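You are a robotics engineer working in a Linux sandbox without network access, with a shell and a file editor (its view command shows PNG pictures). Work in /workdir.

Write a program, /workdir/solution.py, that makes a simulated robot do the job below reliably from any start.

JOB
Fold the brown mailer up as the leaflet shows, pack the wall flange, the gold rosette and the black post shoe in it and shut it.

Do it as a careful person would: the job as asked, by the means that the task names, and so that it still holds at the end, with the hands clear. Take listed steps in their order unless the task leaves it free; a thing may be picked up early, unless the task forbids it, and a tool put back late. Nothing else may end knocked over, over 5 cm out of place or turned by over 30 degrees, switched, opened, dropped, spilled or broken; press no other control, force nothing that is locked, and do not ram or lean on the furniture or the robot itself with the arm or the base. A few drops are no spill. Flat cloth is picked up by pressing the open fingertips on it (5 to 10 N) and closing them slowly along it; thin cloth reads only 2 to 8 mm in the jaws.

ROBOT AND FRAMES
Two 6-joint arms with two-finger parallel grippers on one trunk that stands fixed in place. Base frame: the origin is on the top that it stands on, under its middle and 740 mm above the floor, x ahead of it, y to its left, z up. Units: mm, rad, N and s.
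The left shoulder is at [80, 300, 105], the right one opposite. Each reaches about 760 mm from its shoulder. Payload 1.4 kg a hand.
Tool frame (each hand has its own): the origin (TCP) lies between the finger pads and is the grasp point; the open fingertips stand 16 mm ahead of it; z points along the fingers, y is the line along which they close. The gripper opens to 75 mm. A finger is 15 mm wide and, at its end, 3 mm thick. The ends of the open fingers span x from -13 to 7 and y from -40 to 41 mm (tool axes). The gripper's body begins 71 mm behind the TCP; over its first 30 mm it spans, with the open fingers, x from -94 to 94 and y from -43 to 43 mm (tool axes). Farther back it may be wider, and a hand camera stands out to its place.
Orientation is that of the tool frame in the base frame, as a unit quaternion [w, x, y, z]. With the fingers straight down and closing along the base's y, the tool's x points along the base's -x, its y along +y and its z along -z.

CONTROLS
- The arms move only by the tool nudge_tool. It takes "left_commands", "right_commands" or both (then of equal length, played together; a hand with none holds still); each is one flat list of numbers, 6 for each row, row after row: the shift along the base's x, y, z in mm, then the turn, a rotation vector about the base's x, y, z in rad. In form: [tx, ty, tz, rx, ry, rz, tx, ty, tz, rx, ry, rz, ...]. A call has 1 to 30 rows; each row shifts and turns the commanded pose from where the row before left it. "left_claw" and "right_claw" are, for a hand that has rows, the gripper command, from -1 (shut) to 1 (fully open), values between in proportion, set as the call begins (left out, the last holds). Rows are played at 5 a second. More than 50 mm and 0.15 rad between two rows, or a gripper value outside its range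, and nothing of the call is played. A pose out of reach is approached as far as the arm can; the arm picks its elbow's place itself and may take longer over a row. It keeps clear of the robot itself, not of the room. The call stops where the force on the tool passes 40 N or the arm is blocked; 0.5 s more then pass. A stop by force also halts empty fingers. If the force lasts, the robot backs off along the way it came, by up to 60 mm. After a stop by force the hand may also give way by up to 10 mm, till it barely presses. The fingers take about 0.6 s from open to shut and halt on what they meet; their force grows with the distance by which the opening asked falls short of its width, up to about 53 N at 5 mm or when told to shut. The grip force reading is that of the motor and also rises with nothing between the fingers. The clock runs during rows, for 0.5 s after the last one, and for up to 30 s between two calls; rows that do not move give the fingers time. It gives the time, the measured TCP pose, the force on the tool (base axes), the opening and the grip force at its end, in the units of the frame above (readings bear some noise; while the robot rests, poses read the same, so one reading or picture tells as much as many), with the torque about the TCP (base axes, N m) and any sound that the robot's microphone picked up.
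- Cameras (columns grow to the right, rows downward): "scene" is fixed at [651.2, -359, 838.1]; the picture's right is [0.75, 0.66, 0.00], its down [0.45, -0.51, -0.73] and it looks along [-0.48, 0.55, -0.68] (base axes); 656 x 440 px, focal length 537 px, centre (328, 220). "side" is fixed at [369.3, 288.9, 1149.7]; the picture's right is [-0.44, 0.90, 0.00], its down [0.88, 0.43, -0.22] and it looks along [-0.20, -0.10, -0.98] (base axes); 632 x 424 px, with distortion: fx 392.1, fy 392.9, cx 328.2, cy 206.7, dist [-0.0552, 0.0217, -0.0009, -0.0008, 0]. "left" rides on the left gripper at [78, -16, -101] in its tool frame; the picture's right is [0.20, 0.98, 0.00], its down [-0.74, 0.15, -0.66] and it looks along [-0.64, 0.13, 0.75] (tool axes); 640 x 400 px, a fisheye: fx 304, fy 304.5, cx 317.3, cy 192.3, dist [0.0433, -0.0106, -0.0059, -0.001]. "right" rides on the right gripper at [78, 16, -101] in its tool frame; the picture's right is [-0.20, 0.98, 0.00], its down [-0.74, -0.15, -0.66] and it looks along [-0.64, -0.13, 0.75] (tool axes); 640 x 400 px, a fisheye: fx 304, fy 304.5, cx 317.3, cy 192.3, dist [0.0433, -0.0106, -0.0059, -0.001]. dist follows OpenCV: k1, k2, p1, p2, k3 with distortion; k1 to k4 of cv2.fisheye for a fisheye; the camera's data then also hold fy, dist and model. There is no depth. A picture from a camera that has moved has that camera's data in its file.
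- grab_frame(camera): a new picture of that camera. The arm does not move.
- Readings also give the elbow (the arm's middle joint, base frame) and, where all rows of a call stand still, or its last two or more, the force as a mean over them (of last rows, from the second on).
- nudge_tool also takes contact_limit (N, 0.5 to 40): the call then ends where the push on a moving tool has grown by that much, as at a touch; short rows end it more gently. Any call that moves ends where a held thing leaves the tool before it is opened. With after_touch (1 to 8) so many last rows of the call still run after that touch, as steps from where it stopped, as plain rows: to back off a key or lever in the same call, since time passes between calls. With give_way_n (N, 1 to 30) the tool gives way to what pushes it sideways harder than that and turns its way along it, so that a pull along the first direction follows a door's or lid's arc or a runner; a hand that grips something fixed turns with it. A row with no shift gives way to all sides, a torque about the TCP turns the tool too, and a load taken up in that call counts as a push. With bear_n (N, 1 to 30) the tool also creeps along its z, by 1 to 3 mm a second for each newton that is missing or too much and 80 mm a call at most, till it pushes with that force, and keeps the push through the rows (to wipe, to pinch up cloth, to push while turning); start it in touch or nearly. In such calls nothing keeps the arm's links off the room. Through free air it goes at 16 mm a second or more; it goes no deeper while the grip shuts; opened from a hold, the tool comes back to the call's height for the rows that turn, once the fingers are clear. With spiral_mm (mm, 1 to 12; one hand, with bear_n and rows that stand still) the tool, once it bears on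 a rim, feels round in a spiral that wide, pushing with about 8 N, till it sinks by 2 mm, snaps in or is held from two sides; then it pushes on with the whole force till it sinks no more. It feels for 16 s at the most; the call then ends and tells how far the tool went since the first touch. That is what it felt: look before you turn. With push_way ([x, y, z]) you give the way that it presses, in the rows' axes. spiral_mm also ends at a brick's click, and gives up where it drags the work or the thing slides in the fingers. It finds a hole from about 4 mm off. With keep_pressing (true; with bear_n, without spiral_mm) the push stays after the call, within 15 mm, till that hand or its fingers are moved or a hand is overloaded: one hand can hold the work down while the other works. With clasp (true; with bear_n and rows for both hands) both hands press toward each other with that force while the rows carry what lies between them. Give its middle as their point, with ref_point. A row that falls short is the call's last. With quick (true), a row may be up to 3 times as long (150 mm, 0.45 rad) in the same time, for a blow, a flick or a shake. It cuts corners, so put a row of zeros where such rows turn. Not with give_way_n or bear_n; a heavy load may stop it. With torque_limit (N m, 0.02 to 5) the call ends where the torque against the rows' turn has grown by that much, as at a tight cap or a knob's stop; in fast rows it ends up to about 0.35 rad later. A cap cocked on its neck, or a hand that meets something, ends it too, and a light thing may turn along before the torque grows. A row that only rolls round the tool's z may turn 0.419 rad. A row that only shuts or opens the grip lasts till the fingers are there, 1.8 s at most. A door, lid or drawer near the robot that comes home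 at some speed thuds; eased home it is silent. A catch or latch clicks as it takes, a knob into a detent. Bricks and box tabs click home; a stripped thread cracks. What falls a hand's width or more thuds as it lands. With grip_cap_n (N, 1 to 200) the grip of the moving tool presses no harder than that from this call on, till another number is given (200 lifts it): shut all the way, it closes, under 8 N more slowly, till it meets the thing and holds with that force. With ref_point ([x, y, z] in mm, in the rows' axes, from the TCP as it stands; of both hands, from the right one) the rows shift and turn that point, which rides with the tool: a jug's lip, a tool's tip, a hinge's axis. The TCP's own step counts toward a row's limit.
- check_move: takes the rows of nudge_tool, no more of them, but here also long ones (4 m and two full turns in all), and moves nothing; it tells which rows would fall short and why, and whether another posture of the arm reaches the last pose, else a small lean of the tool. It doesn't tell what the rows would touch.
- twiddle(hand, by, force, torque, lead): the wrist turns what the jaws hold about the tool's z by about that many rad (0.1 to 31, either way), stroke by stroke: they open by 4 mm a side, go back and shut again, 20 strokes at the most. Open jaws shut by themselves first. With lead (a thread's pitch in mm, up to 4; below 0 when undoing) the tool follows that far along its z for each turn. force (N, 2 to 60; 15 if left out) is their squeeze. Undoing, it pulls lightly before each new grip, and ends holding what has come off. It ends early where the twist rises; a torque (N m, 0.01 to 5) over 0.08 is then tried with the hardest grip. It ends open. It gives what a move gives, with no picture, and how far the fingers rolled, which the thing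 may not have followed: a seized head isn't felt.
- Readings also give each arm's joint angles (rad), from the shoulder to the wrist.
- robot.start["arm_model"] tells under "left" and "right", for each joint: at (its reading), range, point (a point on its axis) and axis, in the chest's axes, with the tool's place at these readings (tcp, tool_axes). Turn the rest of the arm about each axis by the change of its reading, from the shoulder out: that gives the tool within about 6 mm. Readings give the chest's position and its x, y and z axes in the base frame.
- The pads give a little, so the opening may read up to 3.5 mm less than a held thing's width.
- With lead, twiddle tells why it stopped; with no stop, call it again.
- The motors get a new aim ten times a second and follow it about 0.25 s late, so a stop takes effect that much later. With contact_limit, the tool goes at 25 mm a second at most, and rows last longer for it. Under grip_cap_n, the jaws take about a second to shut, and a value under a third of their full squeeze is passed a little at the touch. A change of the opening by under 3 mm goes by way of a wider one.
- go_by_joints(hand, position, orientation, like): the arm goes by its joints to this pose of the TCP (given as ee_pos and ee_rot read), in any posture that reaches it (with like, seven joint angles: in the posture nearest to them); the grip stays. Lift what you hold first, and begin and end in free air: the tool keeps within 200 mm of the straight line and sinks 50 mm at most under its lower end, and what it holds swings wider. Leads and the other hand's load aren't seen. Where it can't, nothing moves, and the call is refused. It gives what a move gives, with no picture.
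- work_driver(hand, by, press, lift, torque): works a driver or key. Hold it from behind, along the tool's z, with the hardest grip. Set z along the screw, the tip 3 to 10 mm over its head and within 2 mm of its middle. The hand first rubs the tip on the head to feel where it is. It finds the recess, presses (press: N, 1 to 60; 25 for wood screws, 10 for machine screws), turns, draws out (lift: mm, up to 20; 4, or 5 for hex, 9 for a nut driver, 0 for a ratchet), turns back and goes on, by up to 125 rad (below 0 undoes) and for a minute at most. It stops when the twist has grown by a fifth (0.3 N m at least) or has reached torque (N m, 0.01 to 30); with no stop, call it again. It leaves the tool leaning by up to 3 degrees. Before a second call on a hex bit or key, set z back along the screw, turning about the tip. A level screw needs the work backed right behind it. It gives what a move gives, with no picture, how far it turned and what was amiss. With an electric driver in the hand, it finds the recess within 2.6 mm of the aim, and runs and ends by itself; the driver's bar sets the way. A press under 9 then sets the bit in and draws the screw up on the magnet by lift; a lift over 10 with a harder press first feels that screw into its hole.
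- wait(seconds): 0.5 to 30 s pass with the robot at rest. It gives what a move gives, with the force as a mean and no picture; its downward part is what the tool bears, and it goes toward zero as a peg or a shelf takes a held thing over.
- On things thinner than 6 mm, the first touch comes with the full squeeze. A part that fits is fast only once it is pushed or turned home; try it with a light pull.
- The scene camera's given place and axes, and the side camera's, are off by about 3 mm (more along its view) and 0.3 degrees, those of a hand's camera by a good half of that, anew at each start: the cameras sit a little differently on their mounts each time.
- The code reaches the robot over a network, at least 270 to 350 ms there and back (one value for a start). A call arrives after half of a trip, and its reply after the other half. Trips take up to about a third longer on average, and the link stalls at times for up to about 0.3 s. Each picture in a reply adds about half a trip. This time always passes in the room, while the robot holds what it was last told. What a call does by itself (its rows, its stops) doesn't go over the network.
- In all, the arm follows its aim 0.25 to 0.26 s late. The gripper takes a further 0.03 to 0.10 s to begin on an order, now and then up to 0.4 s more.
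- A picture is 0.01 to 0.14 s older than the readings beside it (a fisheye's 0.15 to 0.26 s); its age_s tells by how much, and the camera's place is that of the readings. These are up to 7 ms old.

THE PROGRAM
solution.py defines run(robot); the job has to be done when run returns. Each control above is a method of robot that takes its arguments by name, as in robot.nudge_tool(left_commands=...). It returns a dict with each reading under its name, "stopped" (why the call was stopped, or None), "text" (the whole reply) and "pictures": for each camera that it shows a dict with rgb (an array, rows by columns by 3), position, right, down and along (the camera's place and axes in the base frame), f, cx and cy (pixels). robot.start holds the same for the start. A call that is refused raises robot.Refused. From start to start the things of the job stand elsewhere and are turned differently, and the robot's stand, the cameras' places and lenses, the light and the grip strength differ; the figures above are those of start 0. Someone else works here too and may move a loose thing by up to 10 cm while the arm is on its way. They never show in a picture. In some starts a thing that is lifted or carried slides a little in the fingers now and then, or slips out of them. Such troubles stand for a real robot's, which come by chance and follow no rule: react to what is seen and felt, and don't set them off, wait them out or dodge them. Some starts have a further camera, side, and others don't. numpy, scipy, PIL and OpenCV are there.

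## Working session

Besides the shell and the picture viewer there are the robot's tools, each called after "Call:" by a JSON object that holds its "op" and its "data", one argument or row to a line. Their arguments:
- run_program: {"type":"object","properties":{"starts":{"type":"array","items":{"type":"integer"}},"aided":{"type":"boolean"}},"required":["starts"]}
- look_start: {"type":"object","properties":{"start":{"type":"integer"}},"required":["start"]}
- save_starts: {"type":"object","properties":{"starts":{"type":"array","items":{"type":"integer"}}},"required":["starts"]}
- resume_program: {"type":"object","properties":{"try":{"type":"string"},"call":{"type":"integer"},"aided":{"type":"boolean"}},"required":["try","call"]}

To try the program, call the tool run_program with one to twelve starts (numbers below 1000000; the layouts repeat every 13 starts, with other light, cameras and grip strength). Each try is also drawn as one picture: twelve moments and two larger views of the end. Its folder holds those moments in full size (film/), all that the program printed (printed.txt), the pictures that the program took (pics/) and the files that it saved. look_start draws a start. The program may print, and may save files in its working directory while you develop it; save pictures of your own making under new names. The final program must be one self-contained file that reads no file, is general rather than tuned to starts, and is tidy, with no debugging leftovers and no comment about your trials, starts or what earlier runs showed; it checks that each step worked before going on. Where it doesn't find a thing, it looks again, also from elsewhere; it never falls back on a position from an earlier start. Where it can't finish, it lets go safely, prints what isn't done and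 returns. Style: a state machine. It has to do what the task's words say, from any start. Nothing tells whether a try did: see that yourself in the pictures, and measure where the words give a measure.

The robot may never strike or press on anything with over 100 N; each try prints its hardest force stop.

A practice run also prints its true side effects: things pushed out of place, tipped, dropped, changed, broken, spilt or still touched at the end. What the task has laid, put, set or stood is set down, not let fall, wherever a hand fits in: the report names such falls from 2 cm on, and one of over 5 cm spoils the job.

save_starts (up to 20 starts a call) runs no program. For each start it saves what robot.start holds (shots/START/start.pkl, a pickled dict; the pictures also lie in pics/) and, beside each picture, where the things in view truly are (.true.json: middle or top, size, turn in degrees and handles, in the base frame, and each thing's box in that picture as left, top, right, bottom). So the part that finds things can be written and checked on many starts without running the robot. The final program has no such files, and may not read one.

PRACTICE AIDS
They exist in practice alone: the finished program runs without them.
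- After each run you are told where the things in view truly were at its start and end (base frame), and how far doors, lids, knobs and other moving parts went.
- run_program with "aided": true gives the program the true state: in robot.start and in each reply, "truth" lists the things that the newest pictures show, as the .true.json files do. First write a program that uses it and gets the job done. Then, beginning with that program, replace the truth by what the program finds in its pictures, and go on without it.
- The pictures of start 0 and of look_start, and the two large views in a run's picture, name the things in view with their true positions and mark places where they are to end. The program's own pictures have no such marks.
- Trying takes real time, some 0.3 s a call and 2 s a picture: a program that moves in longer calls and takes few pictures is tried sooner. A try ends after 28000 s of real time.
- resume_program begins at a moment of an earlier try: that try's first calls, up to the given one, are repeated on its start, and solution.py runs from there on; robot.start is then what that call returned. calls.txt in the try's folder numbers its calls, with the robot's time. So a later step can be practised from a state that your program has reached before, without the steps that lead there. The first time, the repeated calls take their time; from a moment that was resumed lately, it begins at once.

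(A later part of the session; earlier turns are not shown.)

View /workdir/v/c.png

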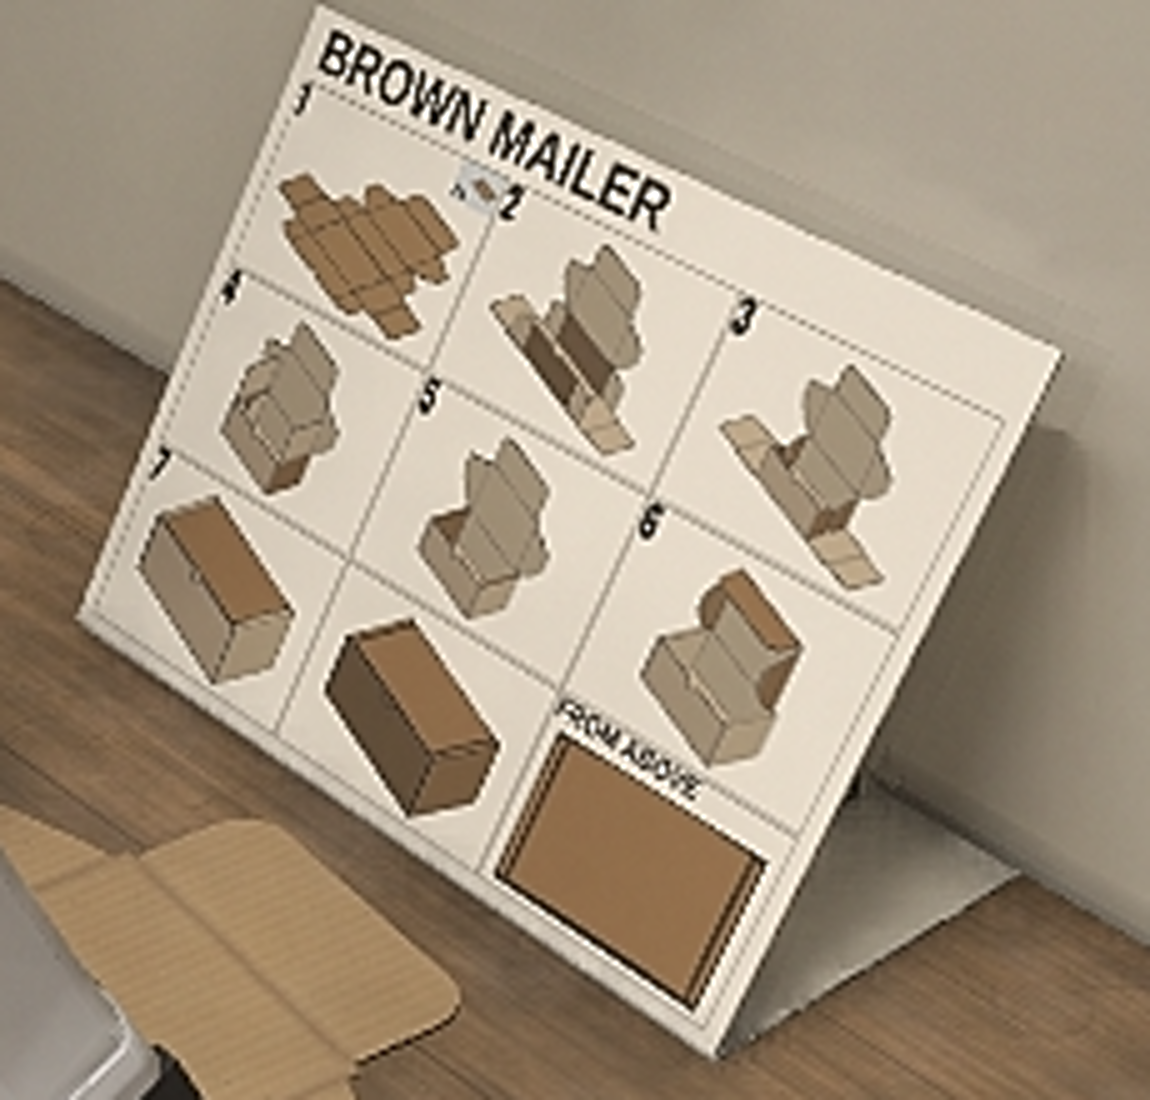

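View /workdir/v/a.png

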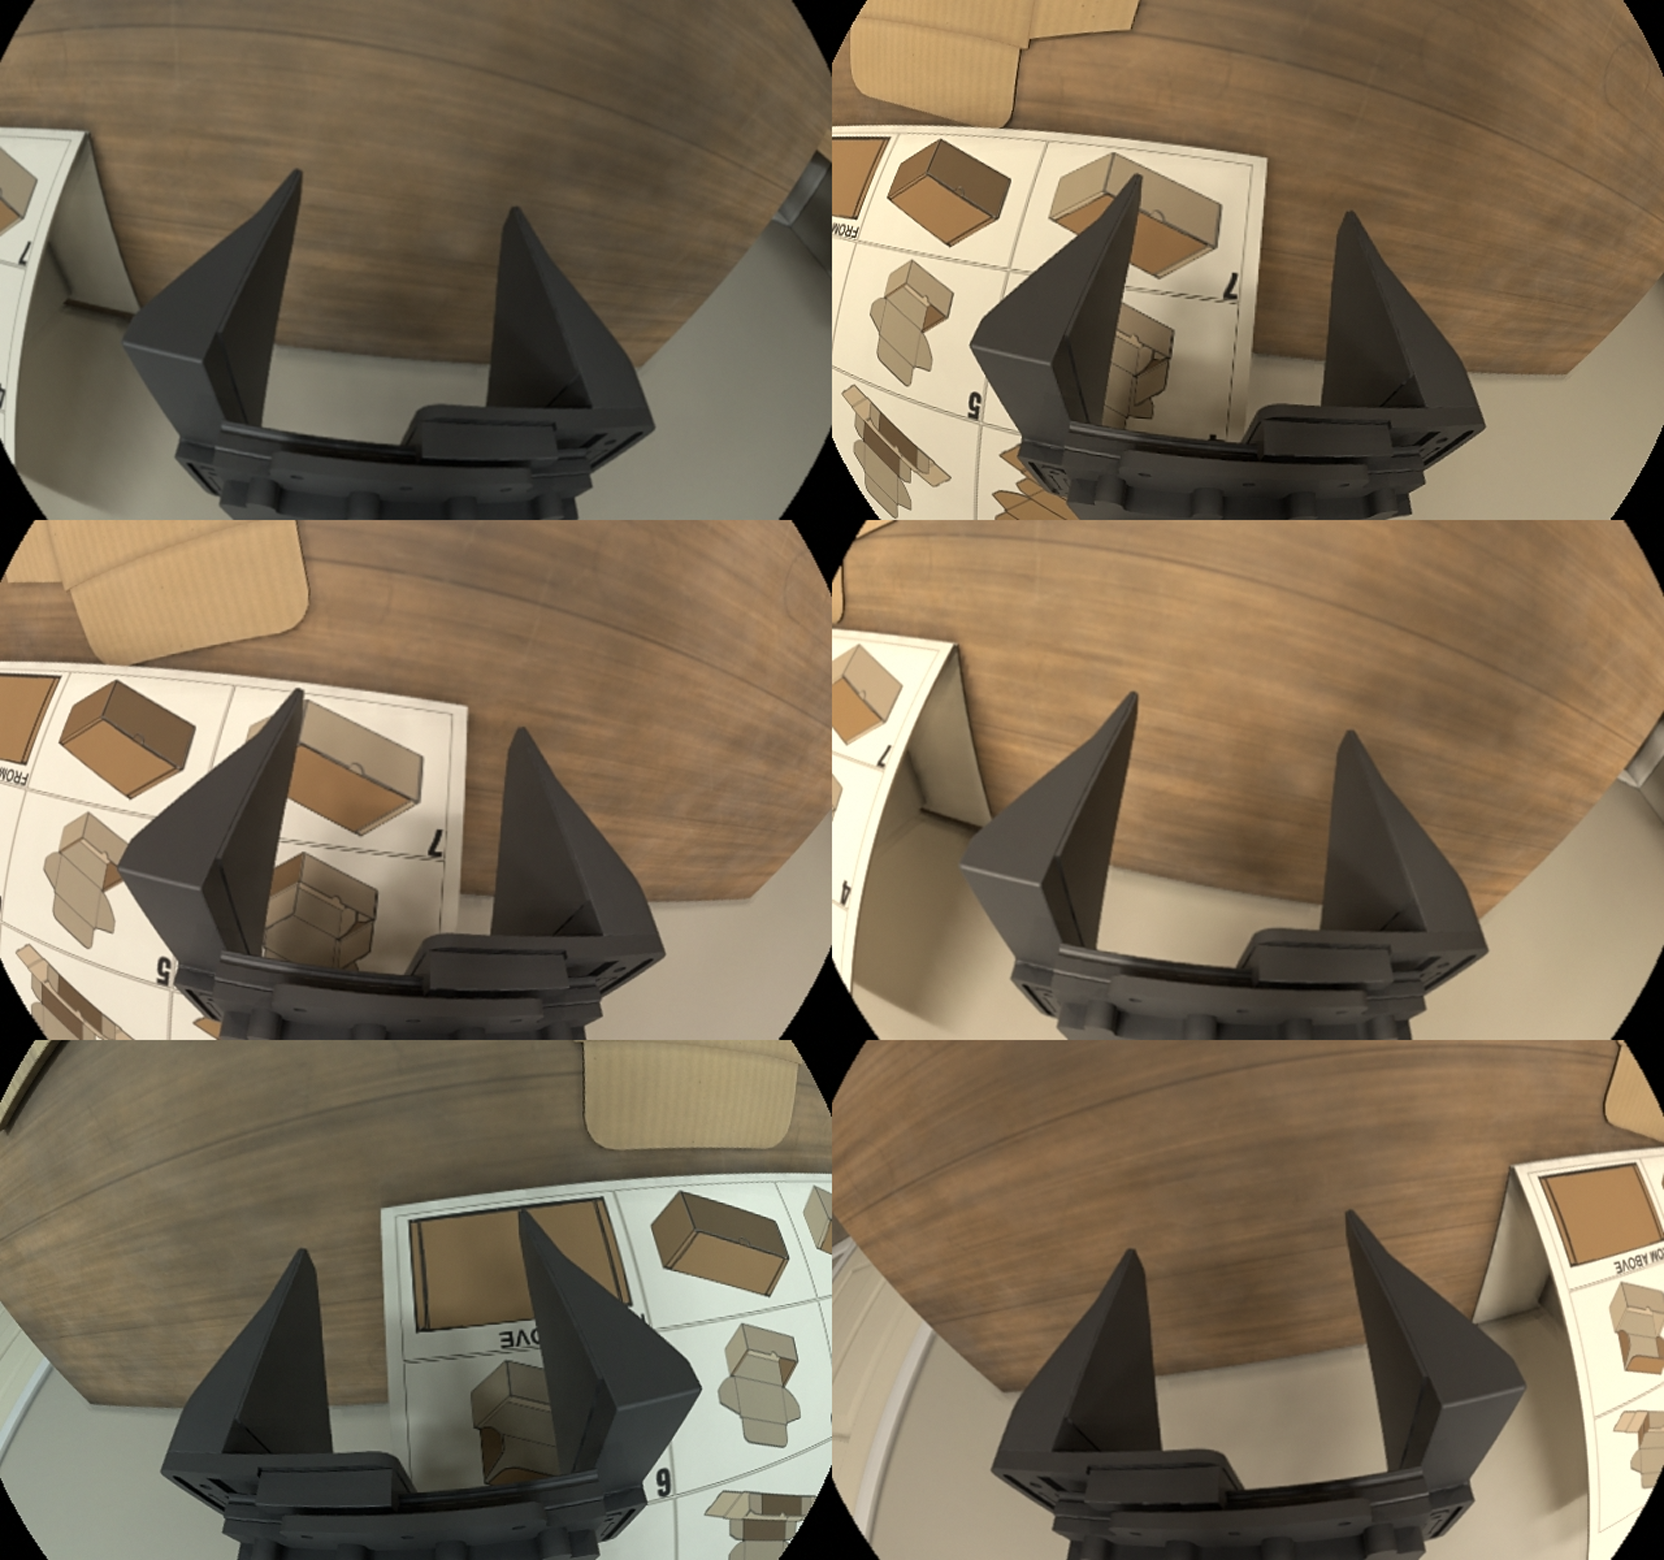

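```bash
cd /workdir; cat > solution.py <<'E'
import numpy as np, time, os, sys
def show(r):
    print({k:(v if k not in('pictures','text','truth','arm_model') else (list(v) if k=='pictures' else '..')) for k,v in r.items()})
    print(r['text'])
def run(robot):
    print(os.getcwd(), os.listdir('.'), sys.version)
    print([a for a in dir(robot) if not a.startswith('_')])
    t=time.time()
    r=robot.nudge_tool(left_commands=[-20,0,30,0,0,0]*4,right_commands=[-20,0,30,0,0,0]*4,left_claw=-1)
    print('dt',time.time()-t); show(r); print(r.get('truth'))
    t=time.time()
    r=robot.grab_frame(camera='left'); print('dt',time.time()-t); show(r); print(r.get('truth'))
    t=time.time()
    r=robot.wait(seconds=0.5); print('dt',time.time()-t); show(r); print(r.get('truth'))
    t=time.time()
    r=robot.check_move(left_commands=[-50,-50,0,0,0,0]*8); print('dt',time.time()-t); show(r)
    t=time.time()
    r=robot.nudge_tool(left_commands=[-10,-30,0,0,0,-0.15]*6)
    print('dt',time.time()-t); show(r)
    r=robot.grab_frame(camera='left'); print(r.get('truth'))
    r=robot.grab_frame(camera='side'); print(r.get('truth'))
E
```

```text
(no output)
```

Call:
{"op": "run_program", "data": {
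  "starts": [11],
  "aided": true
}}

```text
start 11: the program ran to its end; ended at 7 s after 7 calls; force stops 0; side effects: none; picture: runs/002_start11/film.png
truly, at the start (base frame, mm): brown mailer middle [140.0, 79.0, 2.0], turned -74.0 degrees; wall flange middle [344.0, -350.0, 24.0], turned 25.0 degrees; brown mailer inside top [144.0, 80.0, 3.0], turned -74.0 degrees; gold rosette middle [307.0, -273.0, 24.0], turned 25.0 degrees; black post shoe middle [271.0, -196.0, 23.0], turned 25.0 degrees; order board middle [307.0, -273.0, 8.0], turned 25.0 degrees; brown mailer left lid wing middle [283.0, 239.0, 2.0], turned to 0.0 degrees (shut 90.0, open 0.0); brown mailer tuck flap middle [398.0, 155.0, 2.0], turned to -0.0 degrees (shut 90.0, open 0.0); leaflet middle [540.0, 131.0, 133.0], turned -89.0 degrees; brown mailer lid middle [315.0, 130.0, 2.0], turned to -0.0 degrees (shut 90.0, open 0.0); brown mailer left back ear middle [193.0, 220.0, 2.0], turned to 0.0 degrees (shut 90.0, open 0.0); brown mailer back wall middle [228.0, 105.0, 2.0], turned to -0.0 degrees (shut 90.0, open 0.0); brown mailer right inner wall middle [199.0, -123.0, 2.0], turned to 0.0 degrees (shut 90.0, open 0.0); brown mailer right lid wing middle [347.0, 21.0, 2.0], turned to 0.0 degrees (shut 90.0, open 0.0); brown mailer right wall top middle [188.0, -87.0, 2.0], turned to 0.0 degrees (shut 90.0, open 0.0); brown mailer left outer wall middle [102.0, 208.0, 2.0], turned to -0.0 degrees (shut 90.0, open 0.0)
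truly, at the end (base frame, mm): brown mailer middle [140.0, 79.0, 2.0], turned -74.0 degrees; wall flange middle [344.0, -350.0, 24.0], turned 25.0 degrees; brown mailer inside top [144.0, 80.0, 3.0], turned -74.0 degrees; gold rosette middle [307.0, -273.0, 24.0], turned 25.0 degrees; black post shoe middle [271.0, -196.0, 23.0], turned 25.0 degrees; brown mailer lid middle [315.0, 130.0, 2.0], turned to -0.0 degrees (shut 90.0, open 0.0); order board middle [307.0, -273.0, 8.0], turned 25.0 degrees; brown mailer back wall middle [228.0, 105.0, 2.0], turned to -0.0 degrees (shut 90.0, open 0.0); brown mailer tuck flap middle [398.0, 155.0, 2.0], turned to -0.0 degrees (shut 90.0, open 0.0); brown mailer right lid wing middle [347.0, 21.0, 2.0], turned to 0.0 degrees (shut 90.0, open 0.0); brown mailer left lid wing middle [283.0, 239.0, 2.0], turned to 0.0 degrees (shut 90.0, open 0.0); brown mailer right back ear middle [261.0, -11.0, 2.0], turned to 0.0 degrees (shut 90.0, open 0.0); brown mailer left back ear middle [193.0, 220.0, 2.0], turned to 0.0 degrees (shut 90.0, open 0.0); leaflet middle [540.0, 131.0, 133.0], turned -89.0 degrees; brown mailer right outer wall middle [177.0, -49.0, 2.0], turned to -0.0 degrees (shut 90.0, open 0.0); brown mailer left outer wall middle [102.0, 208.0, 2.0], turned to -0.0 degrees (shut 90.0, open 0.0)
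truly, parts that move: brown mailer left lid wing turns from 90 (shut) to 0 (open) degrees: 0 at the start, 0 to 0 on the way, 0 at the end; brown mailer tuck flap turns from 90 (shut) to 0 (open) degrees: -0 at the start, -0 to -0 on the way, -0 at the end; brown mailer lid turns from 90 (shut) to 0 (open) degrees: -0 at the start, -0 to -0 on the way, -0 at the end; brown mailer left back ear turns from 90 (shut) to 0 (open) degrees: 0 at the start, 0 to 0 on the way, 0 at the end; brown mailer back wall turns from 90 (shut) to 0 (open) degrees: -0 at the start, -0 to -0 on the way, -0 at the end; brown mailer right inner wall turns from 90 (shut) to 0 (open) degrees: 0 at the start, 0 to 0 on the way, 0 at the end; brown mailer right lid wing turns from 90 (shut) to 0 (open) degrees: 0 at the start, 0 to 0 on the way, 0 at the end; brown mailer right wall top turns from 90 (shut) to 0 (open) degrees: 0 at the start, 0 to 0 on the way, 0 at the end
op_z': [15.0, 32.0]}, {'name': 'brown mailer inside', 'top': [144.0, 80.0, 3.0], 'size': [152.0, 86.0], 'yaw': -74.0}, {'name': 'gold rosette', 'centre': [307.0, -273.0, 24.0], 'size': [50.0, 50.0, 17.0], 'yaw': 25.0, 'tilt': 0, 'foot_top_z': [15.0, 32.0]}, {'name': 'black post shoe', 'centre': [271.0, -196.0, 23.0], 'size': [48.0, 48.0, 16.0], 'yaw': 25.0, 'tilt': 0, 'foot_top_z': [15.0, 31.0]}, {'name': 'brown mailer lid', 'centre': [315.0, 130.0, 2.0], 'moves': 'turns', 'axis': [0.28, -0.96, 0.0], 'pivot': [262.0, 115.0, 2.0], 'now': -0.0, 'shut_open': [90.0, 0.0]}, {'name': 'order board', 'centre': [307.0, -273.0, 8.0], 'size': [110.0, 260.0, 15.0], 'yaw': 25.0, 'tilt': 0, 'foot_top_z': [0.0, 15.0]}, {'name': 'brown mailer back wall', 'centre': [228.0, 105.0, 2.0], 'moves': 'turns', 'axis': [0.28, -0.96, 0.0], 'pivot':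 [194.0, 95.0, 2.0], 'now': -0.0, 'shut_open': [90.0, 0.0]}, {'name': 'brown mailer tuck flap', 'centre': [398.0, 155.0, 2.0], 'handles': [[421.0, 161.0, 2.0]], 'moves': 'turns', 'axis': [0.28, -0.96, 0.0], 'pivot': [367.0, 146.0, 2.0], 'now': -0.0, 'shut_open': [90.0, 0.0]}, {'name': 'brown mailer right lid wing', 'centre': [347.0, 21.0, 2.0], 'handles': [[364.0, -2.0, 2.0]], 'moves': 'turns', 'axis': [-0.96, -0.28, 0.0], 'pivot': [338.0, 46.0, 2.0], 'now': 0.0, 'shut_open': [90.0, 0.0]}, {'name': 'brown mailer left lid wing', 'centre': [283.0, 239.0, 2.0], 'handles': [[285.0, 269.0, 2.0]], 'moves': 'turns', 'axis': [0.96, 0.28, 0.0], 'pivot': [289.0, 213.0, 2.0], 'now': 0.0, 'shut_open': [90.0, 0.0]}, {'name': 'brown mailer right back ear', 'centre': [261.0, -11.0, 2.0], 'handles': [[262.0, -30.0, 2.0]], 'moves': 'turns', 'axis': [-0.96, -0.28, 0.0], 'pivot': [256.0, 14.0, 2.0], 'now': 0.0, 'shut_open': [90.0, 0.0]}, {'name': 'brown mailer left back ear', 'centre': [193.0, 220.0, 2.0], 'handles': [[184.0, 237.0, 2.0]], 'moves': 'turns', 'axis': [0.96, 0.28, 0.0], 'pivot': [202.0, 196.0, 2.0], 'now': 0.0, 'shut_open': [90.0, 0.0]}, {'name': 'leaflet', 'centre': [540.0, 131.0, 133.0], 'size': [420.0, 193.0, 265.0], 'yaw': -89.0, 'tilt': 0, 'foot_top_z': [0.0, 265.0]}, {'name': 'brown mailer right outer wall', 'centre': [177.0, -49.0, 2.0], 'moves': 'turns', 'axis': [-0.96, -0.28, 0.0], 'pivot': [167.0, -15.0, 2.0], 'now': -0.0, 'shut_open': [90.0, 0.0]}, {'name': 'brown mailer left outer wall', 'centre': [102.0, 208.0, 2.0], 'moves': 'turns', 'axis': [0.96, 0.28, 0.0], 'pivot': [112.0, 173.0, 2.0], 'now': -0.0, 'shut_open': [90.0, 0.0]}]
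```

```bash
cd /workdir; ls -R runs/002_start11; cat runs/002_start11/calls.txt; cut -c1-1500 runs/002_start11/printed.txt
```

```text
runs/002_start11:
calls.txt
film
film.png
pics
printed.txt
solution.py

runs/002_start11/film:
00_0s.png
01_0s.png
02_0s.png
03_6s.png
04_6s.png
05_6s.png
06_6s.png
07_6s.png
08_6s.png
09_7s.png
10_7s.png
11_7s.png

runs/002_start11/pics:
000_left.json
000_left.png
000_right.json
000_right.png
000_scene.json
000_scene.png
000_side.json
000_side.png
002_left.json
002_left.png
007_left.json
007_left.png
008_side.json
008_side.png
1 1.1 s nudge_tool
2 1.5 s grab_frame
3 3.0 s wait
4 3.4 s check_move
5 5.6 s nudge_tool
6 6.0 s grab_frame
7 6.5 s grab_frame
/workdir/runs/002_start11 ['.link', 'solution.py', 'printed.txt', 'pics'] 3.13.15 (main, Aug  5 2026, 12:25:43) [GCC 15.3.0]
['Refused', 'start']
dt 1.4448692798614502
{'stopped': None, 'text': '..', 'time_s': 1.1, 'left_ee_pos': [367.7, 295.3, 160.5], 'left_ee_rot': [-0.006, 0.002, 1.0, -0.002], 'left_ft_force': [0.1, 0.0, -0.5], 'left_ft_torque': [0.02, -0.01, -0.01], 'left_gripper_width': 0.0, 'left_grip_force': 37.2, 'left_joint angles': [0.01, 0.333, 0.0, 1.295, 1.525, 1.566, 0.009], 'left_elbow': [162.3, 298.3, 354.3], 'left hand out of reach, approached as far as the arm can': 'row 2 (row 2: joint 4 at its end (1 is at the shoulder); short by 18.0 mm and 0.0 rad)', 'right_ee_pos': [374.9, -296.9, 151.8], 'right_ee_rot': [-0.019, 0.001, 1.0, 0.002], 'right_ft_force': [-0.8, -0.8, -0.9], 'right_ft_torque': [-0.04, -0.02, -0.02], 'right_gripper_width': 74.9, 'right_grip_force': 0.1, 'right_joint angles': [0.007, 0.384, 0.0, 1.265, 1.529, 1.566, 0.009], 'right_elbow': [177.3, -298.7, 350.5], 'right hand out of reach, approached as far as the arm can': 'row 2 (row 2: joint 4 at its end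 (1 is at the shoulder); short by 31.0 mm and 0.0 rad)', "left joints allow a turn about the tool's z of": [2.094, -2.094], "right joints allow a turn about the tool's z of": [2.094, -2.094], 'chest position': [-0.0, 0.2, 104.8], 'chest axes': [[1.0, 0.0, 0.0], [0.0, 1.0, 0.0], [0.0, 0.0, 1.0]], 'truth': '..', 'pictures': []}
time_s: 1.1
left_ee_pos: [367.7, 295.3, 160.5]
left_ee_rot: [-0.006, 0.002, 1.0, -0.002]
left_ft_force: [0.1, 0.0, -0.5]
left_ft_torque: [0.02, -0.01, -0.01]
left_gripper_width: 0.0
left_grip_force: 37.2
left_joint angles: [0.01, 0.333, 0.0, 1.295, 1.525, 1.566, 0.009]
left_elbow: [162.3, 298.3, 354.3]
left hand out of reach, approached as far as the arm can: row 2 (row 2: joint 4 at its end (1 is at the shoulder); short by 18.0 mm and 0.0 rad)
right_ee_pos: [374.9, -296.9, 151.8]
right_ee_rot: [-0.019, 0.001, 1.0, 0.002]
right_ft_force: [-0.8, -0.8, -0.9]
right_ft_torque: [-0.04, -0.02, -0.02]
right_gripper_width: 74.9
right_grip_force: 0.1
right_joint angles: [0.007, 0.384, 0.0, 1.265, 1.529, 1.566, 0.009]
right_elbow: [177.3, -298.7, 350.5]
right hand out of reach, approached as far as the arm can: row 2 (row 2: joint 4 at its end (1 is at the shoulder); short by 31.0 mm and 0.0 rad)
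left joints allow a turn about the tool's z of: [2.094, -2.094]
right joints allow a turn about the tool's z of: [2.094, -2.094]
chest position: [-0.0, 0.2, 104.8]
chest axes: [[1.0, 0.0, 0.0], [0.0, 1.0, 0.0], [0.0, 0.0, 1.0]]
[{'name': 'brown mailer', 'centre': [140.0, 79.0, 2.0], 'size': [196.0, 113.0, 3.0], 'yaw': -74.0, 'tilt': 0, 'foot_top_z': [0.0, 3.0]}, {'name': 'wall flange', 'centre': [344.0, -350.0, 24.0], 'size': [54.0, 54.0, 17.0], 'yaw': 25.0, 'tilt': 0, 'foot_top_z': [15.0, 32.0]}, {'name': 'brown mailer inside', 'top': [144.0, 80.0, 3.0], 'size': [152.0, 86.0], 'yaw': -74.0}, {'name': 'gold rosette', 'centre': [307.0, -273.0, 24.0], 'size': [50.0, 50.0, 17.0], 'yaw': 25.0, 'tilt': 0, 'foot_top_z': [15.0, 32.0]}, {'name': 'black post shoe', 'centre': [271.0, -196.0, 23.0], 'size': [48.0, 48.0, 16.0], 'yaw': 25.0, 'tilt': 0, 'foot_top_z': [15.0, 31.0]}, {'name': 'order board', 'centre': [307.0, -273.0, 8.0], 'size': [110.0, 260.0, 15.0], 'yaw': 25.0, 'tilt': 0, 'foot_top_z': [0.0, 15.0]}, {'name': 'brown mailer left lid wing', 'centre': [283.0, 239.0, 2.0], 'handles': [[285.0, 269.0, 2.0]], 'moves': 'turns', 'axis': [0.96, 0.28, 0.0], 'pivot': [289.0, 213.0, 2.0], 'now': 0.0, 'shut_open': [90.0, 0.0]}, {'name': 'brown mailer tuck flap', 'centre': [398.0, 155.0, 2.0], 'handles': [[421.0, 161.0, 2.0]], 'moves': 'turns', 'axis': [0.28, -0.96, 0.0], 'pivot': [367.0, 146.0, 2.0], 'now': -0.0, 'shut_open': [90.0, 0.0]}, {'name': 'brown mailer lid', 'centre': [315.0, 130.0, 2.0], 'moves': 'turns', 'axis': [0.28, -0.96, 0.0], 'pivot': [262.0, 115.0, 2.0], 'now': -0.0, 'shut_open': [90.0, 0.0]}, {'name': 'leaflet', 'centre': [540.0, 131.0, 133.0], 'size': [420.0, 193.0, 265.0], 'yaw': -89.0, '
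dt 1.9658622741699219
{'stopped': None, 'text': '..', 'taken': '', 'truth': '..', 'pictures': ['left']}
taken
[{'name': 'brown mailer', 'centre': [140.0, 79.0, 2.0], 'size': [196.0, 113.0, 3.0], 'yaw': -74.0, 'tilt': 0, 'foot_top_z': [0.0, 3.0]}, {'name': 'wall flange', 'centre': [344.0, -350.0, 24.0], 'size': [54.0, 54.0, 17.0], 'yaw': 25.0, 'tilt': 0, 'foot_top_z': [15.0, 32.0]}, {'name': 'brown mailer inside', 'top': [144.0, 80.0, 3.0], 'size': [152.0, 86.0], 'yaw': -74.0}, {'name': 'gold rosette', 'centre': [307.0, -273.0, 24.0], 'size': [50.0, 50.0, 17.0], 'yaw': 25.0, 'tilt': 0, 'foot_top_z': [15.0, 32.0]}, {'name': 'black post shoe', 'centre': [271.0, -196.0, 23.0], 'size': [48.0, 48.0, 16.0], 'yaw': 25.0, 'tilt': 0, 'foot_top_z': [15.0, 31.0]}, {'name': 'order board', 'centre': [307.0, -273.0, 8.0], 'size': [110.0, 260.0, 15.0], 'yaw': 25.0, 'tilt': 0, 'foot_top_z': [0.0, 15.0]}, {'name': 'brown mailer left lid wing', 'centre': [283.0, 239.0, 2.0], 'handles': [[285.0, 269.0, 2.0]], 'moves': 'turns', 'axis': [0.96, 0.28, 0.0], 'pivot': [289.0, 213.0, 2.0], 'now': 0.0, 'shut_open': [90.0, 0.0]}, {'name': 'brown mailer tuck flap', 'centre': [398.0, 155.0, 2.0], 'handles': [[421.0, 161.0, 2.0]], 'moves': 'turns', 'axis': [0.28, -0.96, 0.0], 'pivot': [367.0, 146.0, 2.0], 'now': -0.0, 'shut_open': [90.0, 0.0]}, {'name': 'brown mailer lid', 'centre': [315.0, 130.0, 2.0], 'moves': 'turns', 'axis': [0.28, -0.96, 0.0], 'pivot': [262.0, 115.0, 2.0], 'now': -0.0, 'shut_open': [90.0, 0.0]}, {'name': 'leaflet', 'centre': [540.0, 131.0, 133.0], 'size': [420.0, 193.0, 265.0], 'yaw': -89.0, '
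dt 1.2369656562805176
{'stopped': None, 'text': '..', 'time_s': 3.0, 'left_ee_pos': [367.9, 295.3, 160.4], 'left_ee_rot': [-0.005, 0.002, 1.0, -0.002], 'left_ft_force': [0.8, -0.1, -0.5], 'left_mean force': [-0.03, 0.06, -0.5], 'left_ft_torque': [-0.02, 0.0, 0.0], 'left_gripper_width': 0.0, 'left_grip_force': 37.1, 'left_joint angles': [0.01, 0.333, 0.0, 1.295, 1.524, 1.566, 0.007], 'left_elbow': [162.3, 298.3, 354.3], 'right_ee_pos': [375.1, -296.8, 151.8], 'right_ee_rot': [-0.019, 0.001, 1.0, 0.002], 'right_ft_force': [-0.2, -0.5, -0.9], 'right_mean force': [-0.12, 0.22, -0.44], 'right_ft_torque': [0.02, 0.0, 0.01], 'right_gripper_width': 74.9, 'right_grip_force': 0.0, 'right_joint angles': [0.007, 0.384, 0.0, 1.265, 1.529, 1.566, 0.009], 'right_elbow': [177.3, -298.7, 350.5], 'chest position': [-0.0, 0.2, 104.8], 'chest axes': [[1.0, 0.0, 0.0], [0.0, 1.0, 0.0], [0.0, 0.0, 1.0]], 'truth': '..', 'pictures': []}
time_s: 3.0
left_ee_pos: [367.9, 295.3, 160.4]
left_ee_rot: [-0.005, 0.002, 1.0, -0.002]
left_ft_force: [0.8, -0.1, -0.5]
left_mean force: [-0.03, 0.06, -0.5]
left_ft_torque: [-0.02, 0.0, 0.0]
left_gripper_width: 0.0
left_grip_force: 37.1
left_joint angles: [0.01, 0.333, 0.0, 1.295, 1.524, 1.566, 0.007]
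left_elbow: [162.3, 298.3, 354.3]
right_ee_pos: [375.1, -296.8, 151.8]
right_ee_rot: [-0.019, 0.001, 1.0, 0.002]
right_ft_force: [-0.2, -0.5, -0.9]
right_mean force: [-0.12, 0.22, -0.44]
right_ft_torque: [0.02, 0.0, 0.01]
right_gripper_width: 74.9
right_grip_force: 0.0
right_joint angles: [0.007, 0.384, 0.0, 1.265, 1.529, 1.566, 0.009]
right_elbow: [177.3, -298.7, 350.5]
chest position: [-0.0, 0.2, 104.8]
chest axes: [[1.0, 0.0, 0.0], [0.0, 1.0, 0.0], [0.0, 0.0, 1.0]]
[{'name': 'brown mailer', 'centre': [140.0, 79.0, 2.0], 'size': [196.0, 113.0, 3.0], 'yaw': -74.0, 'tilt': 0, 'foot_top_z': [0.0, 3.0]}, {'name': 'wall flange', 'centre': [344.0, -350.0, 24.0], 'size': [54.0, 54.0, 17.0], 'yaw': 25.0, 'tilt': 0, 'foot_top_z': [15.0, 32.0]}, {'name': 'brown mailer inside', 'top': [144.0, 80.0, 3.0], 'size': [152.0, 86.0], 'yaw': -74.0}, {'name': 'gold rosette', 'centre': [307.0, -273.0, 24.0], 'size': [50.0, 50.0, 17.0], 'yaw': 25.0, 'tilt': 0, 'foot_top_z': [15.0, 32.0]}, {'name': 'black post shoe', 'centre': [271.0, -196.0, 23.0], 'size': [48.0, 48.0, 16.0], 'yaw': 25.0, 'tilt': 0, 'foot_top_z': [15.0, 31.0]}, {'name': 'order board', 'centre': [307.0, -273.0, 8.0], 'size': [110.0, 260.0, 15.0], 'yaw': 25.0, 'tilt': 0, 'foot_top_z': [0.0, 15.0]}, {'name': 'brown mailer left lid wing', 'centre': [283.0, 239.0, 2.0], 'handles': [[285.0, 269.0, 2.0]], 'moves': 'turns', 'axis': [0.96, 0.28, 0.0], 'pivot': [289.0, 213.0, 2.0], 'now': 0.0, 'shut_open': [90.0, 0.0]}, {'name': 'brown mailer tuck flap', 'centre': [398.0, 155.0, 2.0], 'handles': [[421.0, 161.0, 2.0]], 'moves': 'turns', 'axis': [0.28, -0.96, 0.0], 'pivot': [367.0, 146.0, 2.0], 'now': -0.0, 'shut_open': [90.0, 0.0]}, {'name': 'brown mailer lid', 'centre': [315.0, 130.0, 2.0], 'moves': 'turns', 'axis': [0.28, -0.96, 0.0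], 'pivot': [262.0, 115.0, 2.0], 'now': -0.0, 'shut_open': [90.0, 0.0]}, {'name': 'leaflet', 'centre': [540.0, 131.0, 133.0], 'size': [420.0, 193.0, 265.0], 'yaw': -89.0, '
dt 0.5245087146759033
{'stopped': None, 'text': '..', 'left hand would fall short': 'row 8 (row 8: joint 4 at its end (1 is at the shoulder); short by 38.0 mm and 0.0 rad; no clear posture reaches the last pose from here; it does with the tool turned by [-0.262, 0.0, 0.0] rad about the base axes)', 'truth': '..', 'pictures': []}
left hand would fall short: row 8 (row 8: joint 4 at its end (1 is at the shoulder); short by 38.0 mm and 0.0 rad; no clear posture reaches the last pose from here; it does with the tool turned by [-0.262, 0.0, 0.0] rad about the base axes)
dt 1.7454712390899658
{'stopped': None, 'text': '..', 'time_s': 5.6, 'left_ee_pos': [306.5, 118.8, 157.8], 'left_ee_rot': [-0.006, 0.434, 0.901, -0.001], 'left_ft_force': [-2.3, 1.4, -1.8], 'left_ft_torque': [0.0, -0.04, 0.03], 'left_gripper_width': 0.0, 'left_grip_force': 37.6, 'left_joint angles': [0.665, 0.319, 0.0, 1.326, 1.51, 1.566, -0.234], 'left_elbow': [141.6, 234.4, 355.0], 'right_ee_pos': [375.1, -297.0, 151.9], 'right_ee_rot': [-0.019, 0.001, 1.0, 0.002], 'right_ft_force': [-0.4, -0.2, -0.6], 'right_ft_torque': [-0.01, -0.03, 0.0], 'right_gripper_width': 74.9, 'right_grip_force': 0.0, 'right_joint angles': [0.007, 0.384, 0.0, 1.265, 1.529, 1.566, 0.009], 'right_elbow': [177.3, -298.7, 350.5], "left joints allow a turn about the tool's z of": [1.92, -2.443], 'chest position': [-0.0, 0.2, 104.8], 'chest axes': [[1.0, 0.0, 0.0], [0.0, 1.0, 0.0], [0.0, 0.0, 1.0]], 'truth': '..', 'pictures': []}
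time_s: 5.6
left_ee_pos: [306.5, 118.8, 157.8]
left_ee_rot: [-0.006, 0.434, 0.901, -0.001]
left_ft_force: [-2.3, 1.4, -1.8]
left_ft_torque: [0.0, -0.04, 0.03]
left_gripper_width: 0.0
left_grip_force: 37.6
left_joint angles: [0.665, 0.319, 0.0, 1.326, 1.51, 1.566, -0.234]
left_elbow: [141.6, 234.4, 355.0]
right_ee_pos: [375.1, -297.0, 151.9]
right_ee_rot: [-0.019, 0.001, 1.0, 0.002]
right_ft_force: [-0.4, -0.2, -0.6]
right_ft_torque: [-0.01, -0.03, 0.0]
right_gripper_width: 74.9
right_grip_force: 0.0
right_joint angles: [0.007, 0.384, 0.0, 1.265, 1.529, 1.566, 0.009]
right_elbow: [177.3, -298.7, 350.5]
left joints allow a turn about the tool's z of: [1.92, -2.443]
chest position: [-0.0, 0.2, 104.8]
chest axes: [[1.0, 0.0, 0.0], [0.0, 1.0, 0.0], [0.0, 0.0, 1.0]]
[{'name': 'brown mailer', 'centre': [140.0, 79.0, 2.0], 'size': [196.0, 113.0, 3.0], 'yaw': -74.0, 'tilt': 0, 'foot_top_z': [0.0, 3.0]}, {'name': 'wall flange', 'centre': [344.0, -350.0, 24.0], 'size': [54.0, 54.0, 17.0], 'yaw': 25.0, 'tilt': 0, 'foot_top_z': [15.0, 32.0]}, {'name': 'brown mailer inside', 'top': [144.0, 80.0, 3.0], 'size': [152.0, 86.0], 'yaw': -74.0}, {'name': 'gold rosette', 'centre': [307.0, -273.0, 24.0], 'size': [50.0, 50.0, 17.0], 'yaw': 25.0, 'tilt': 0, 'foot_top_z': [15.0, 32.0]}, {'name': 'black post shoe', 'centre': [271.0, -196.0, 23.0], 'size': [48.0, 48.0, 16.0], 'yaw': 25.0, 'tilt': 0, 'foot_top_z': [15.0, 31.0]}, {'name': 'brown mailer lid', 'centre': [315.0, 130.0, 2.0], 'moves': 'turns', 'axis': [0.28, -0.96, 0.0], 'pivot': [262.0, 115.0, 2.0], 'now': -0.0, 'shut_open': [90.0, 0.0]}, {'name': 'order board', 'centre': [307.0, -273.0, 8.0], 'size': [110.0, 260.0, 15.0], 'yaw': 25.0, 'tilt': 0, 'foot_top_z': [0.0, 15.0]}, {'name': 'brown mailer back wall', 'centre': [228.0, 105.0, 2.0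], 'moves': 'turns', 'axis': [0.28, -0.96, 0.0], 'pivot': [194.0, 95.0, 2.0], 'now': -0.0, 'shut_open': [90.0, 0.0]}, {'name': 'brown mailer tuck flap', 'centre': [398.0, 155.0, 2.0], 'handles': [[421.0, 161.0, 2.0]], 'moves': 'turns', 'axis': [0.28, -0.96, 0.0], 'pivot': [367.0, 146.0, 2.0], 'now': -0.0, 'shut_open': [90.0, 0.0]}, {'name': 'brown mailer right lid wing', 'centre': [347.0, 21.0, 2.0], 'handles': [[364.0, -2.0, 2.0]], 'moves': 'turns', 'axis': [-0.96,
[{'name': 'brown mailer', 'centre': [140.0, 79.0, 2.0], 'size': [196.0, 113.0, 3.0], 'yaw': -74.0, 'tilt': 0, 'foot_top_z': [0.0, 3.0]}, {'name': 'wall flange', 'centre': [344.0, -350.0, 24.0], 'size': [54.0, 54.0, 17.0], 'yaw': 25.0, 'tilt': 0, 'foot_top_z': [15.0, 32.0]}, {'name': 'brown mailer inside', 'top': [144.0, 80.0, 3.0], 'size': [152.0, 86.0], 'yaw': -74.0}, {'name': 'gold rosette', 'centre': [307.0, -273.0, 24.0], 'size': [50.0, 50.0, 17.0], 'yaw': 25.0, 'tilt': 0, 'foot_top_z': [15.0, 32.0]}, {'name': 'black post shoe', 'centre': [271.0, -196.0, 23.0], 'size': [48.0, 48.0, 16.0], 'yaw': 25.0, 'tilt': 0, 'foot_top_z': [15.0, 31.0]}, {'name': 'brown mailer lid', 'centre': [315.0, 130.0, 2.0], 'moves': 'turns', 'axis': [0.28, -0.96, 0.0], 'pivot': [262.0, 115.0, 2.0], 'now': -0.0, 'shut_open': [90.0, 0.0]}, {'name': 'order board', 'centre': [307.0, -273.0, 8.0], 'size': [110.0, 260.0, 15.0], 'yaw': 25.0, 'tilt': 0, 'foot_top_z': [0.0, 15.0]}, {'name': 'brown mailer back wall', 'centre': [228.0, 105.0, 2.0], 'moves': 'turns', 'axis': [0.28, -0.96, 0.0], 'pivot': [194.0, 95.0, 2.0], 'now': -0.0, 'shut_open': [90.0, 0.0]}, {'name': 'brown mailer tuck flap', 'centre': [398.0, 155.0, 2.0], 'handles': [[421.0, 161.0, 2.0]], 'moves': 'turns', 'axis': [0.28, -0.96, 0.0], 'pivot': [367.0, 146.0, 2.0], 'now':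 -0.0, 'shut_open': [90.0, 0.0]}, {'name': 'brown mailer right lid wing', 'centre': [347.0, 21.0, 2.0], 'handles': [[364.0, -2.0, 2.0]], 'moves': 'turns', 'axis': [-0.96,
```

View /workdir/runs/002_start11/film.png

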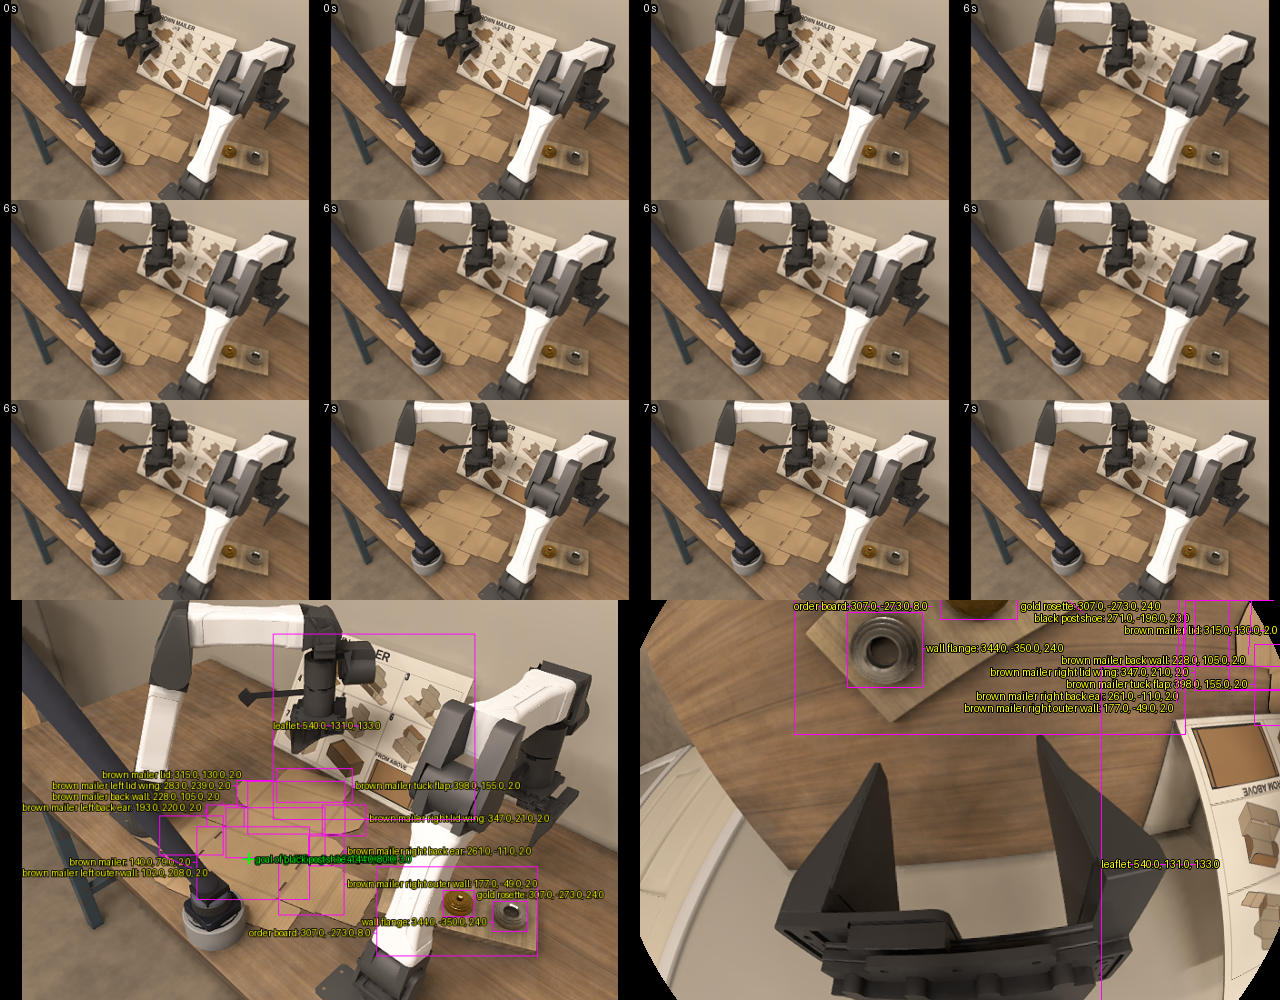

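```bash
mkdir -p /workdir/dev; cd /workdir/dev; cat > k0.py <<'E'
import pickle,numpy as np
from scipy.spatial.transform import Rotation as Ro
np.set_printoptions(precision=2,suppress=True)
for s in (0,5,12):
  d=pickle.load(open(f'../shots/{s}/start.pkl','rb'))
  for h in('left','right'):
    m=d['arm_model'][h]
    P=np.array(m['point']);A=np.array(m['axis']);q=np.array(m['at']);tcp=np.array(m['tcp']);T=np.array(m['tool_axes']).T
    tgt=np.array([0,0,0,np.pi/2,0,np.pi/2,0])
    # bring to reference config
    P=P.copy();A=A.copy()
    for j in range(7):
        if j==2: continue
        R=Ro.from_rotvec(A[j]/np.linalg.norm(A[j])*(tgt[j]-q[j])).as_matrix()
        for k in range(j+1,7):
            P[k]=P[j]+R@(P[k]-P[j]);A[k]=R@A[k]
        tcp=P[j]+R@(tcp-P[j]);T=R@T
    print(s,h,P[[0,1,3,4,5,6]].tolist().__repr__()[:0],P[[0,1,3,4,5,6]].ravel(),A[[0,1,3,4,5,6]].ravel(),tcp,T.T.ravel(),d['chest position'])
E
python3 k0.py
```

```text
0 left  [ 60.   300.   -40.9   80.   299.95   0.    79.97 299.93 264.07 325.01
 299.97 324.   398.99 300.05 363.47 434.27 300.02 323.96] [ 0.  0. -1.  0.  1.  0.  0.  1.  0.  0.  1. -0.  0. -0.  1. -1.  0. -0.] [565.27 300.01 279.94] [ 0.  0. -1.  0.  1.  0.  1. -0.  0.] [-0.1, 0.1, 105.1]
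0 right  [  60.   -300.    -40.9    80.   -300.03    0.     79.94 -299.96  264.04
  324.95 -299.94  324.06  399.04 -299.97  363.54  434.3  -299.97  324.05] [ 0.  0.  1.  0.  1.  0.  0.  1. -0.  0.  1. -0. -0. -0. -1.  1. -0. -0.] [ 565.24 -299.97  280.05] [-0. -0. -1. -0.  1. -0.  1. -0. -0.] [-0.1, 0.1, 105.1]
5 left  [ 60.   300.   -40.9   80.   299.93   0.    80.04 299.97 264.04 325.02
 300.   324.04 399.01 299.95 363.5  434.33 299.98 324.05] [ 0.  0. -1.  0.  1.  0.  0.  1. -0.  0.  1. -0. -0. -0.  1. -1. -0. -0.] [565.31 300.04 280.04] [ 0. -0. -1. -0.  1. -0.  1.  0.  0.] [-0.1, -0.1, 105.0]
5 right  [  60.   -300.    -40.9    80.   -299.94    0.     79.98 -299.94  264.04
  324.96 -299.95  324.01  398.99 -300.01  363.59  434.31 -300.01  324.07] [ 0.  0.  1.  0.  1.  0.  0.  1.  0.  0.  1.  0. -0. -0. -1.  1.  0. -0.] [ 565.29 -300.    280.01] [-0.  0. -1. -0.  1.  0.  1.  0. -0.] [-0.1, -0.1, 105.0]
12 left  [ 60.   300.   -40.9   80.   300.02   0.    79.98 300.02 264.03 325.
 299.96 324.01 398.98 299.99 363.49 434.32 300.04 323.94] [ 0.  0. -1. -0.  1.  0. -0.  1. -0. -0.  1. -0.  0. -0.  1. -1.  0.  0.] [565.24 300.04 280.02] [-0.  0. -1.  0.  1. -0.  1. -0. -0.] [0.0, -0.1, 104.9]
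12 right  [  60.   -300.    -40.9    79.99 -300.02    0.     79.99 -300.    264.02
  325.04 -299.94  324.03  399.01 -300.    363.5   434.26 -300.03  323.98] [ 0.  0.  1. -0.  1.  0. -0.  1. -0. -0.  1. -0.  0.  0. -1.  1.  0.  0.] [ 565.32 -299.98  280.  ] [ 0. -0. -1. -0.  1. -0.  1.  0.  0.] [0.0, -0.1, 104.9]
```

```bash
cd /workdir/dev; cat > kin.py <<'E'
import numpy as np
from scipy.spatial.transform import Rotation as Ro
SIGN={'left':1.0,'right':-1.0}
QLO=np.array([-2.58309,-1.53589,0.03491,-1.53589,0.03491,-2.05949])
QHI=np.array([3.01942,2.05949,3.05433,1.53589,3.10669,2.05949])
L1=264.0; L2=np.hypot(245,60); A2=np.arctan2(60,245); L3=74.0; L4=166.3; OFF=44.0
def rx(a): c,s=np.cos(a),np.sin(a); return np.array([[1,0,0],[0,c,-s],[0,s,c]])
def ry(a): c,s=np.cos(a),np.sin(a); return np.array([[c,0,s],[0,1,0],[-s,0,c]])
def rz(a): c,s=np.cos(a),np.sin(a); return np.array([[c,-s,0],[s,c,0],[0,0,1]])
T0=np.array([[0,0,1.],[0,1,0],[-1,0,0]])
def fk(hand,q,full=False):
    s=SIGN[hand]; R=rz(-s*q[0]); base=np.array([60,300*s,105.])
    sh=base+R@[20,0,0]; R=R@ry(q[1]); el=sh+R@[0,0,L1]
    R3=R@ry(q[2]-np.pi/2); j4=el+R3@[245,0,60]
    R4=R3@ry(q[3]); w=j4+R4@[L3,0,0]
    R5=R4@rz(s*(q[4]-np.pi/2)); R6=R5@rx(-s*q[5])
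    T=R6@T0; p=w+T@[OFF,0,L4]
    if full: return dict(sh=sh,el=el,j4=j4,w=w,p=p,T=T,R2=R,R3=R3,R4=R4,R5=R5)
    return p,T
def ik(hand,p,T):
    """joint angles and the smallest margin to a joint limit (negative: out of reach)"""
    s=SIGN[hand]; w=np.asarray(p)-T@[OFF,0,L4]; d=w-[60,300*s,105]
    az=np.arctan2(d[1],d[0]); R=rz(az); z=R.T@T[:,2]
    a5=np.arcsin(np.clip(z[1],-1,1)); pitch=np.arctan2(-z[2],z[0])
    if pitch<-np.pi/2: pitch+=2*np.pi
    r=np.hypot(d[0],d[1])-20-L3*np.cos(pitch); v=d[2]+L3*np.sin(pitch)
    D=np.hypot(r,v); c=(D*D-L1*L1-L2*L2)/(2*L1*L2)
    if abs(c)>1: return None,-1.0
    b=np.arccos(c)
    q2=np.arctan2(r,v)-np.arctan2(L2*np.sin(b),L1+L2*np.cos(b)); q3=b+A2
    q4=pitch-q2-(q3-np.pi/2)
    M=(R@ry(pitch)@rz(a5)).T@T@T0.T
    q=np.array([-s*az,q2,q3,q4,np.pi/2+s*a5,-s*np.arctan2(M[2,1],M[1,1])])
    return q,float(np.min(np.minimum(q-QLO,QHI-q)))
def quat2R(q): return Ro.from_quat([q[1],q[2],q[3],q[0]]).as_matrix()
def R2quat(R): x,y,z,w=Ro.from_matrix(R).as_quat(); return [w,x,y,z]
if __name__=='__main__':
    np.set_printoptions(precision=3,suppress=True)
    print(fk('left',[0.665,0.319,1.326,1.51,1.566,-0.234]),quat2R([-0.006,0.434,0.901,-0.001]))
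    print(ik('left',[306.5,118.8,157.8],quat2R([-0.006,0.434,0.901,-0.001])))
    print(ik('right',[375.1,-297.0,151.9],quat2R([-0.019,0.001,1.0,0.002])))
    rng=np.random.default_rng(0)
    for h in SIGN:
        for i in range(5):
            q=rng.uniform([-1,0,1,0,1,-2],[2,1,2.5,1.5,2,2]); p,T=fk(h,q); print(np.abs(ik(h,p,T)[0]-q).max())
    D=np.diag([-1.,1,-1])
    for tilt in (0,-20,-40,-60,20):
      print('tilt',tilt,'(neg: fingers point outward)')
      for z in (16,50,90,130,170,220,280):
        ok=[r for r in range(0,800,5) if ik('left',[60+r,300,z],ry(np.radians(tilt))@D)[1]>0.0]
        print('  z',z,(ok[0],ok[-1],len(ok)*5) if ok else None,end='')
      print()
E
python3 kin.py
```

```text
(array([306.245, 118.858, 157.601]), array([[-0.622,  0.783, -0.014],
       [ 0.783,  0.622,  0.004],
       [ 0.012, -0.008, -1.   ]])) [[-0.623  0.782 -0.012]
 [ 0.782  0.623  0.003]
 [ 0.01  -0.007 -1.   ]]
(array([ 0.665,  0.318,  1.326,  1.509,  1.566, -0.233]), 0.02712179936628223)
(array([0.006, 0.386, 1.263, 1.531, 1.567, 0.008]), 0.0051206018599945224)
8.881784197001252e-16
2.220446049250313e-16
1.1102230246251565e-16
2.498001805406602e-16
3.3306690738754696e-16
2.220446049250313e-16
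1.1102230246251565e-16
2.220446049250313e-16
2.220446049250313e-16
2.220446049250313e-16
tilt 0 (neg: fingers point outward)
  z 16 (0, 465, 470)  z 50 (0, 450, 455)  z 90 (25, 420, 400)  z 130 (70, 375, 310)  z 170 (155, 295, 145)  z 220 None  z 280 None
tilt -20 (neg: fingers point outward)
  z 16 (20, 550, 535)  z 50 (20, 540, 525)  z 90 (30, 525, 500)  z 130 (50, 500, 455)  z 170 (80, 470, 395)  z 220 (135, 415, 285)  z 280 None
tilt -40 (neg: fingers point outward)
  z 16 (105, 640, 540)  z 50 (85, 630, 550)  z 90 (75, 615, 545)  z 130 (75, 595, 525)  z 170 (75, 575, 505)  z 220 (75, 535, 465)  z 280 (115, 480, 370)
tilt -60 (neg: fingers point outward)
  z 16 (260, 715, 460)  z 50 (180, 710, 535)  z 90 (160, 700, 545)  z 130 (125, 685, 565)  z 170 (125, 670, 550)  z 220 (125, 640, 520)  z 280 (125, 600, 480)
tilt 20 (neg: fingers point outward)
  z 16 (0, 355, 360)  z 50 (0, 325, 330)  z 90 (20, 270, 255)  z 130 None  z 170 None  z 220 None  z 280 None
```

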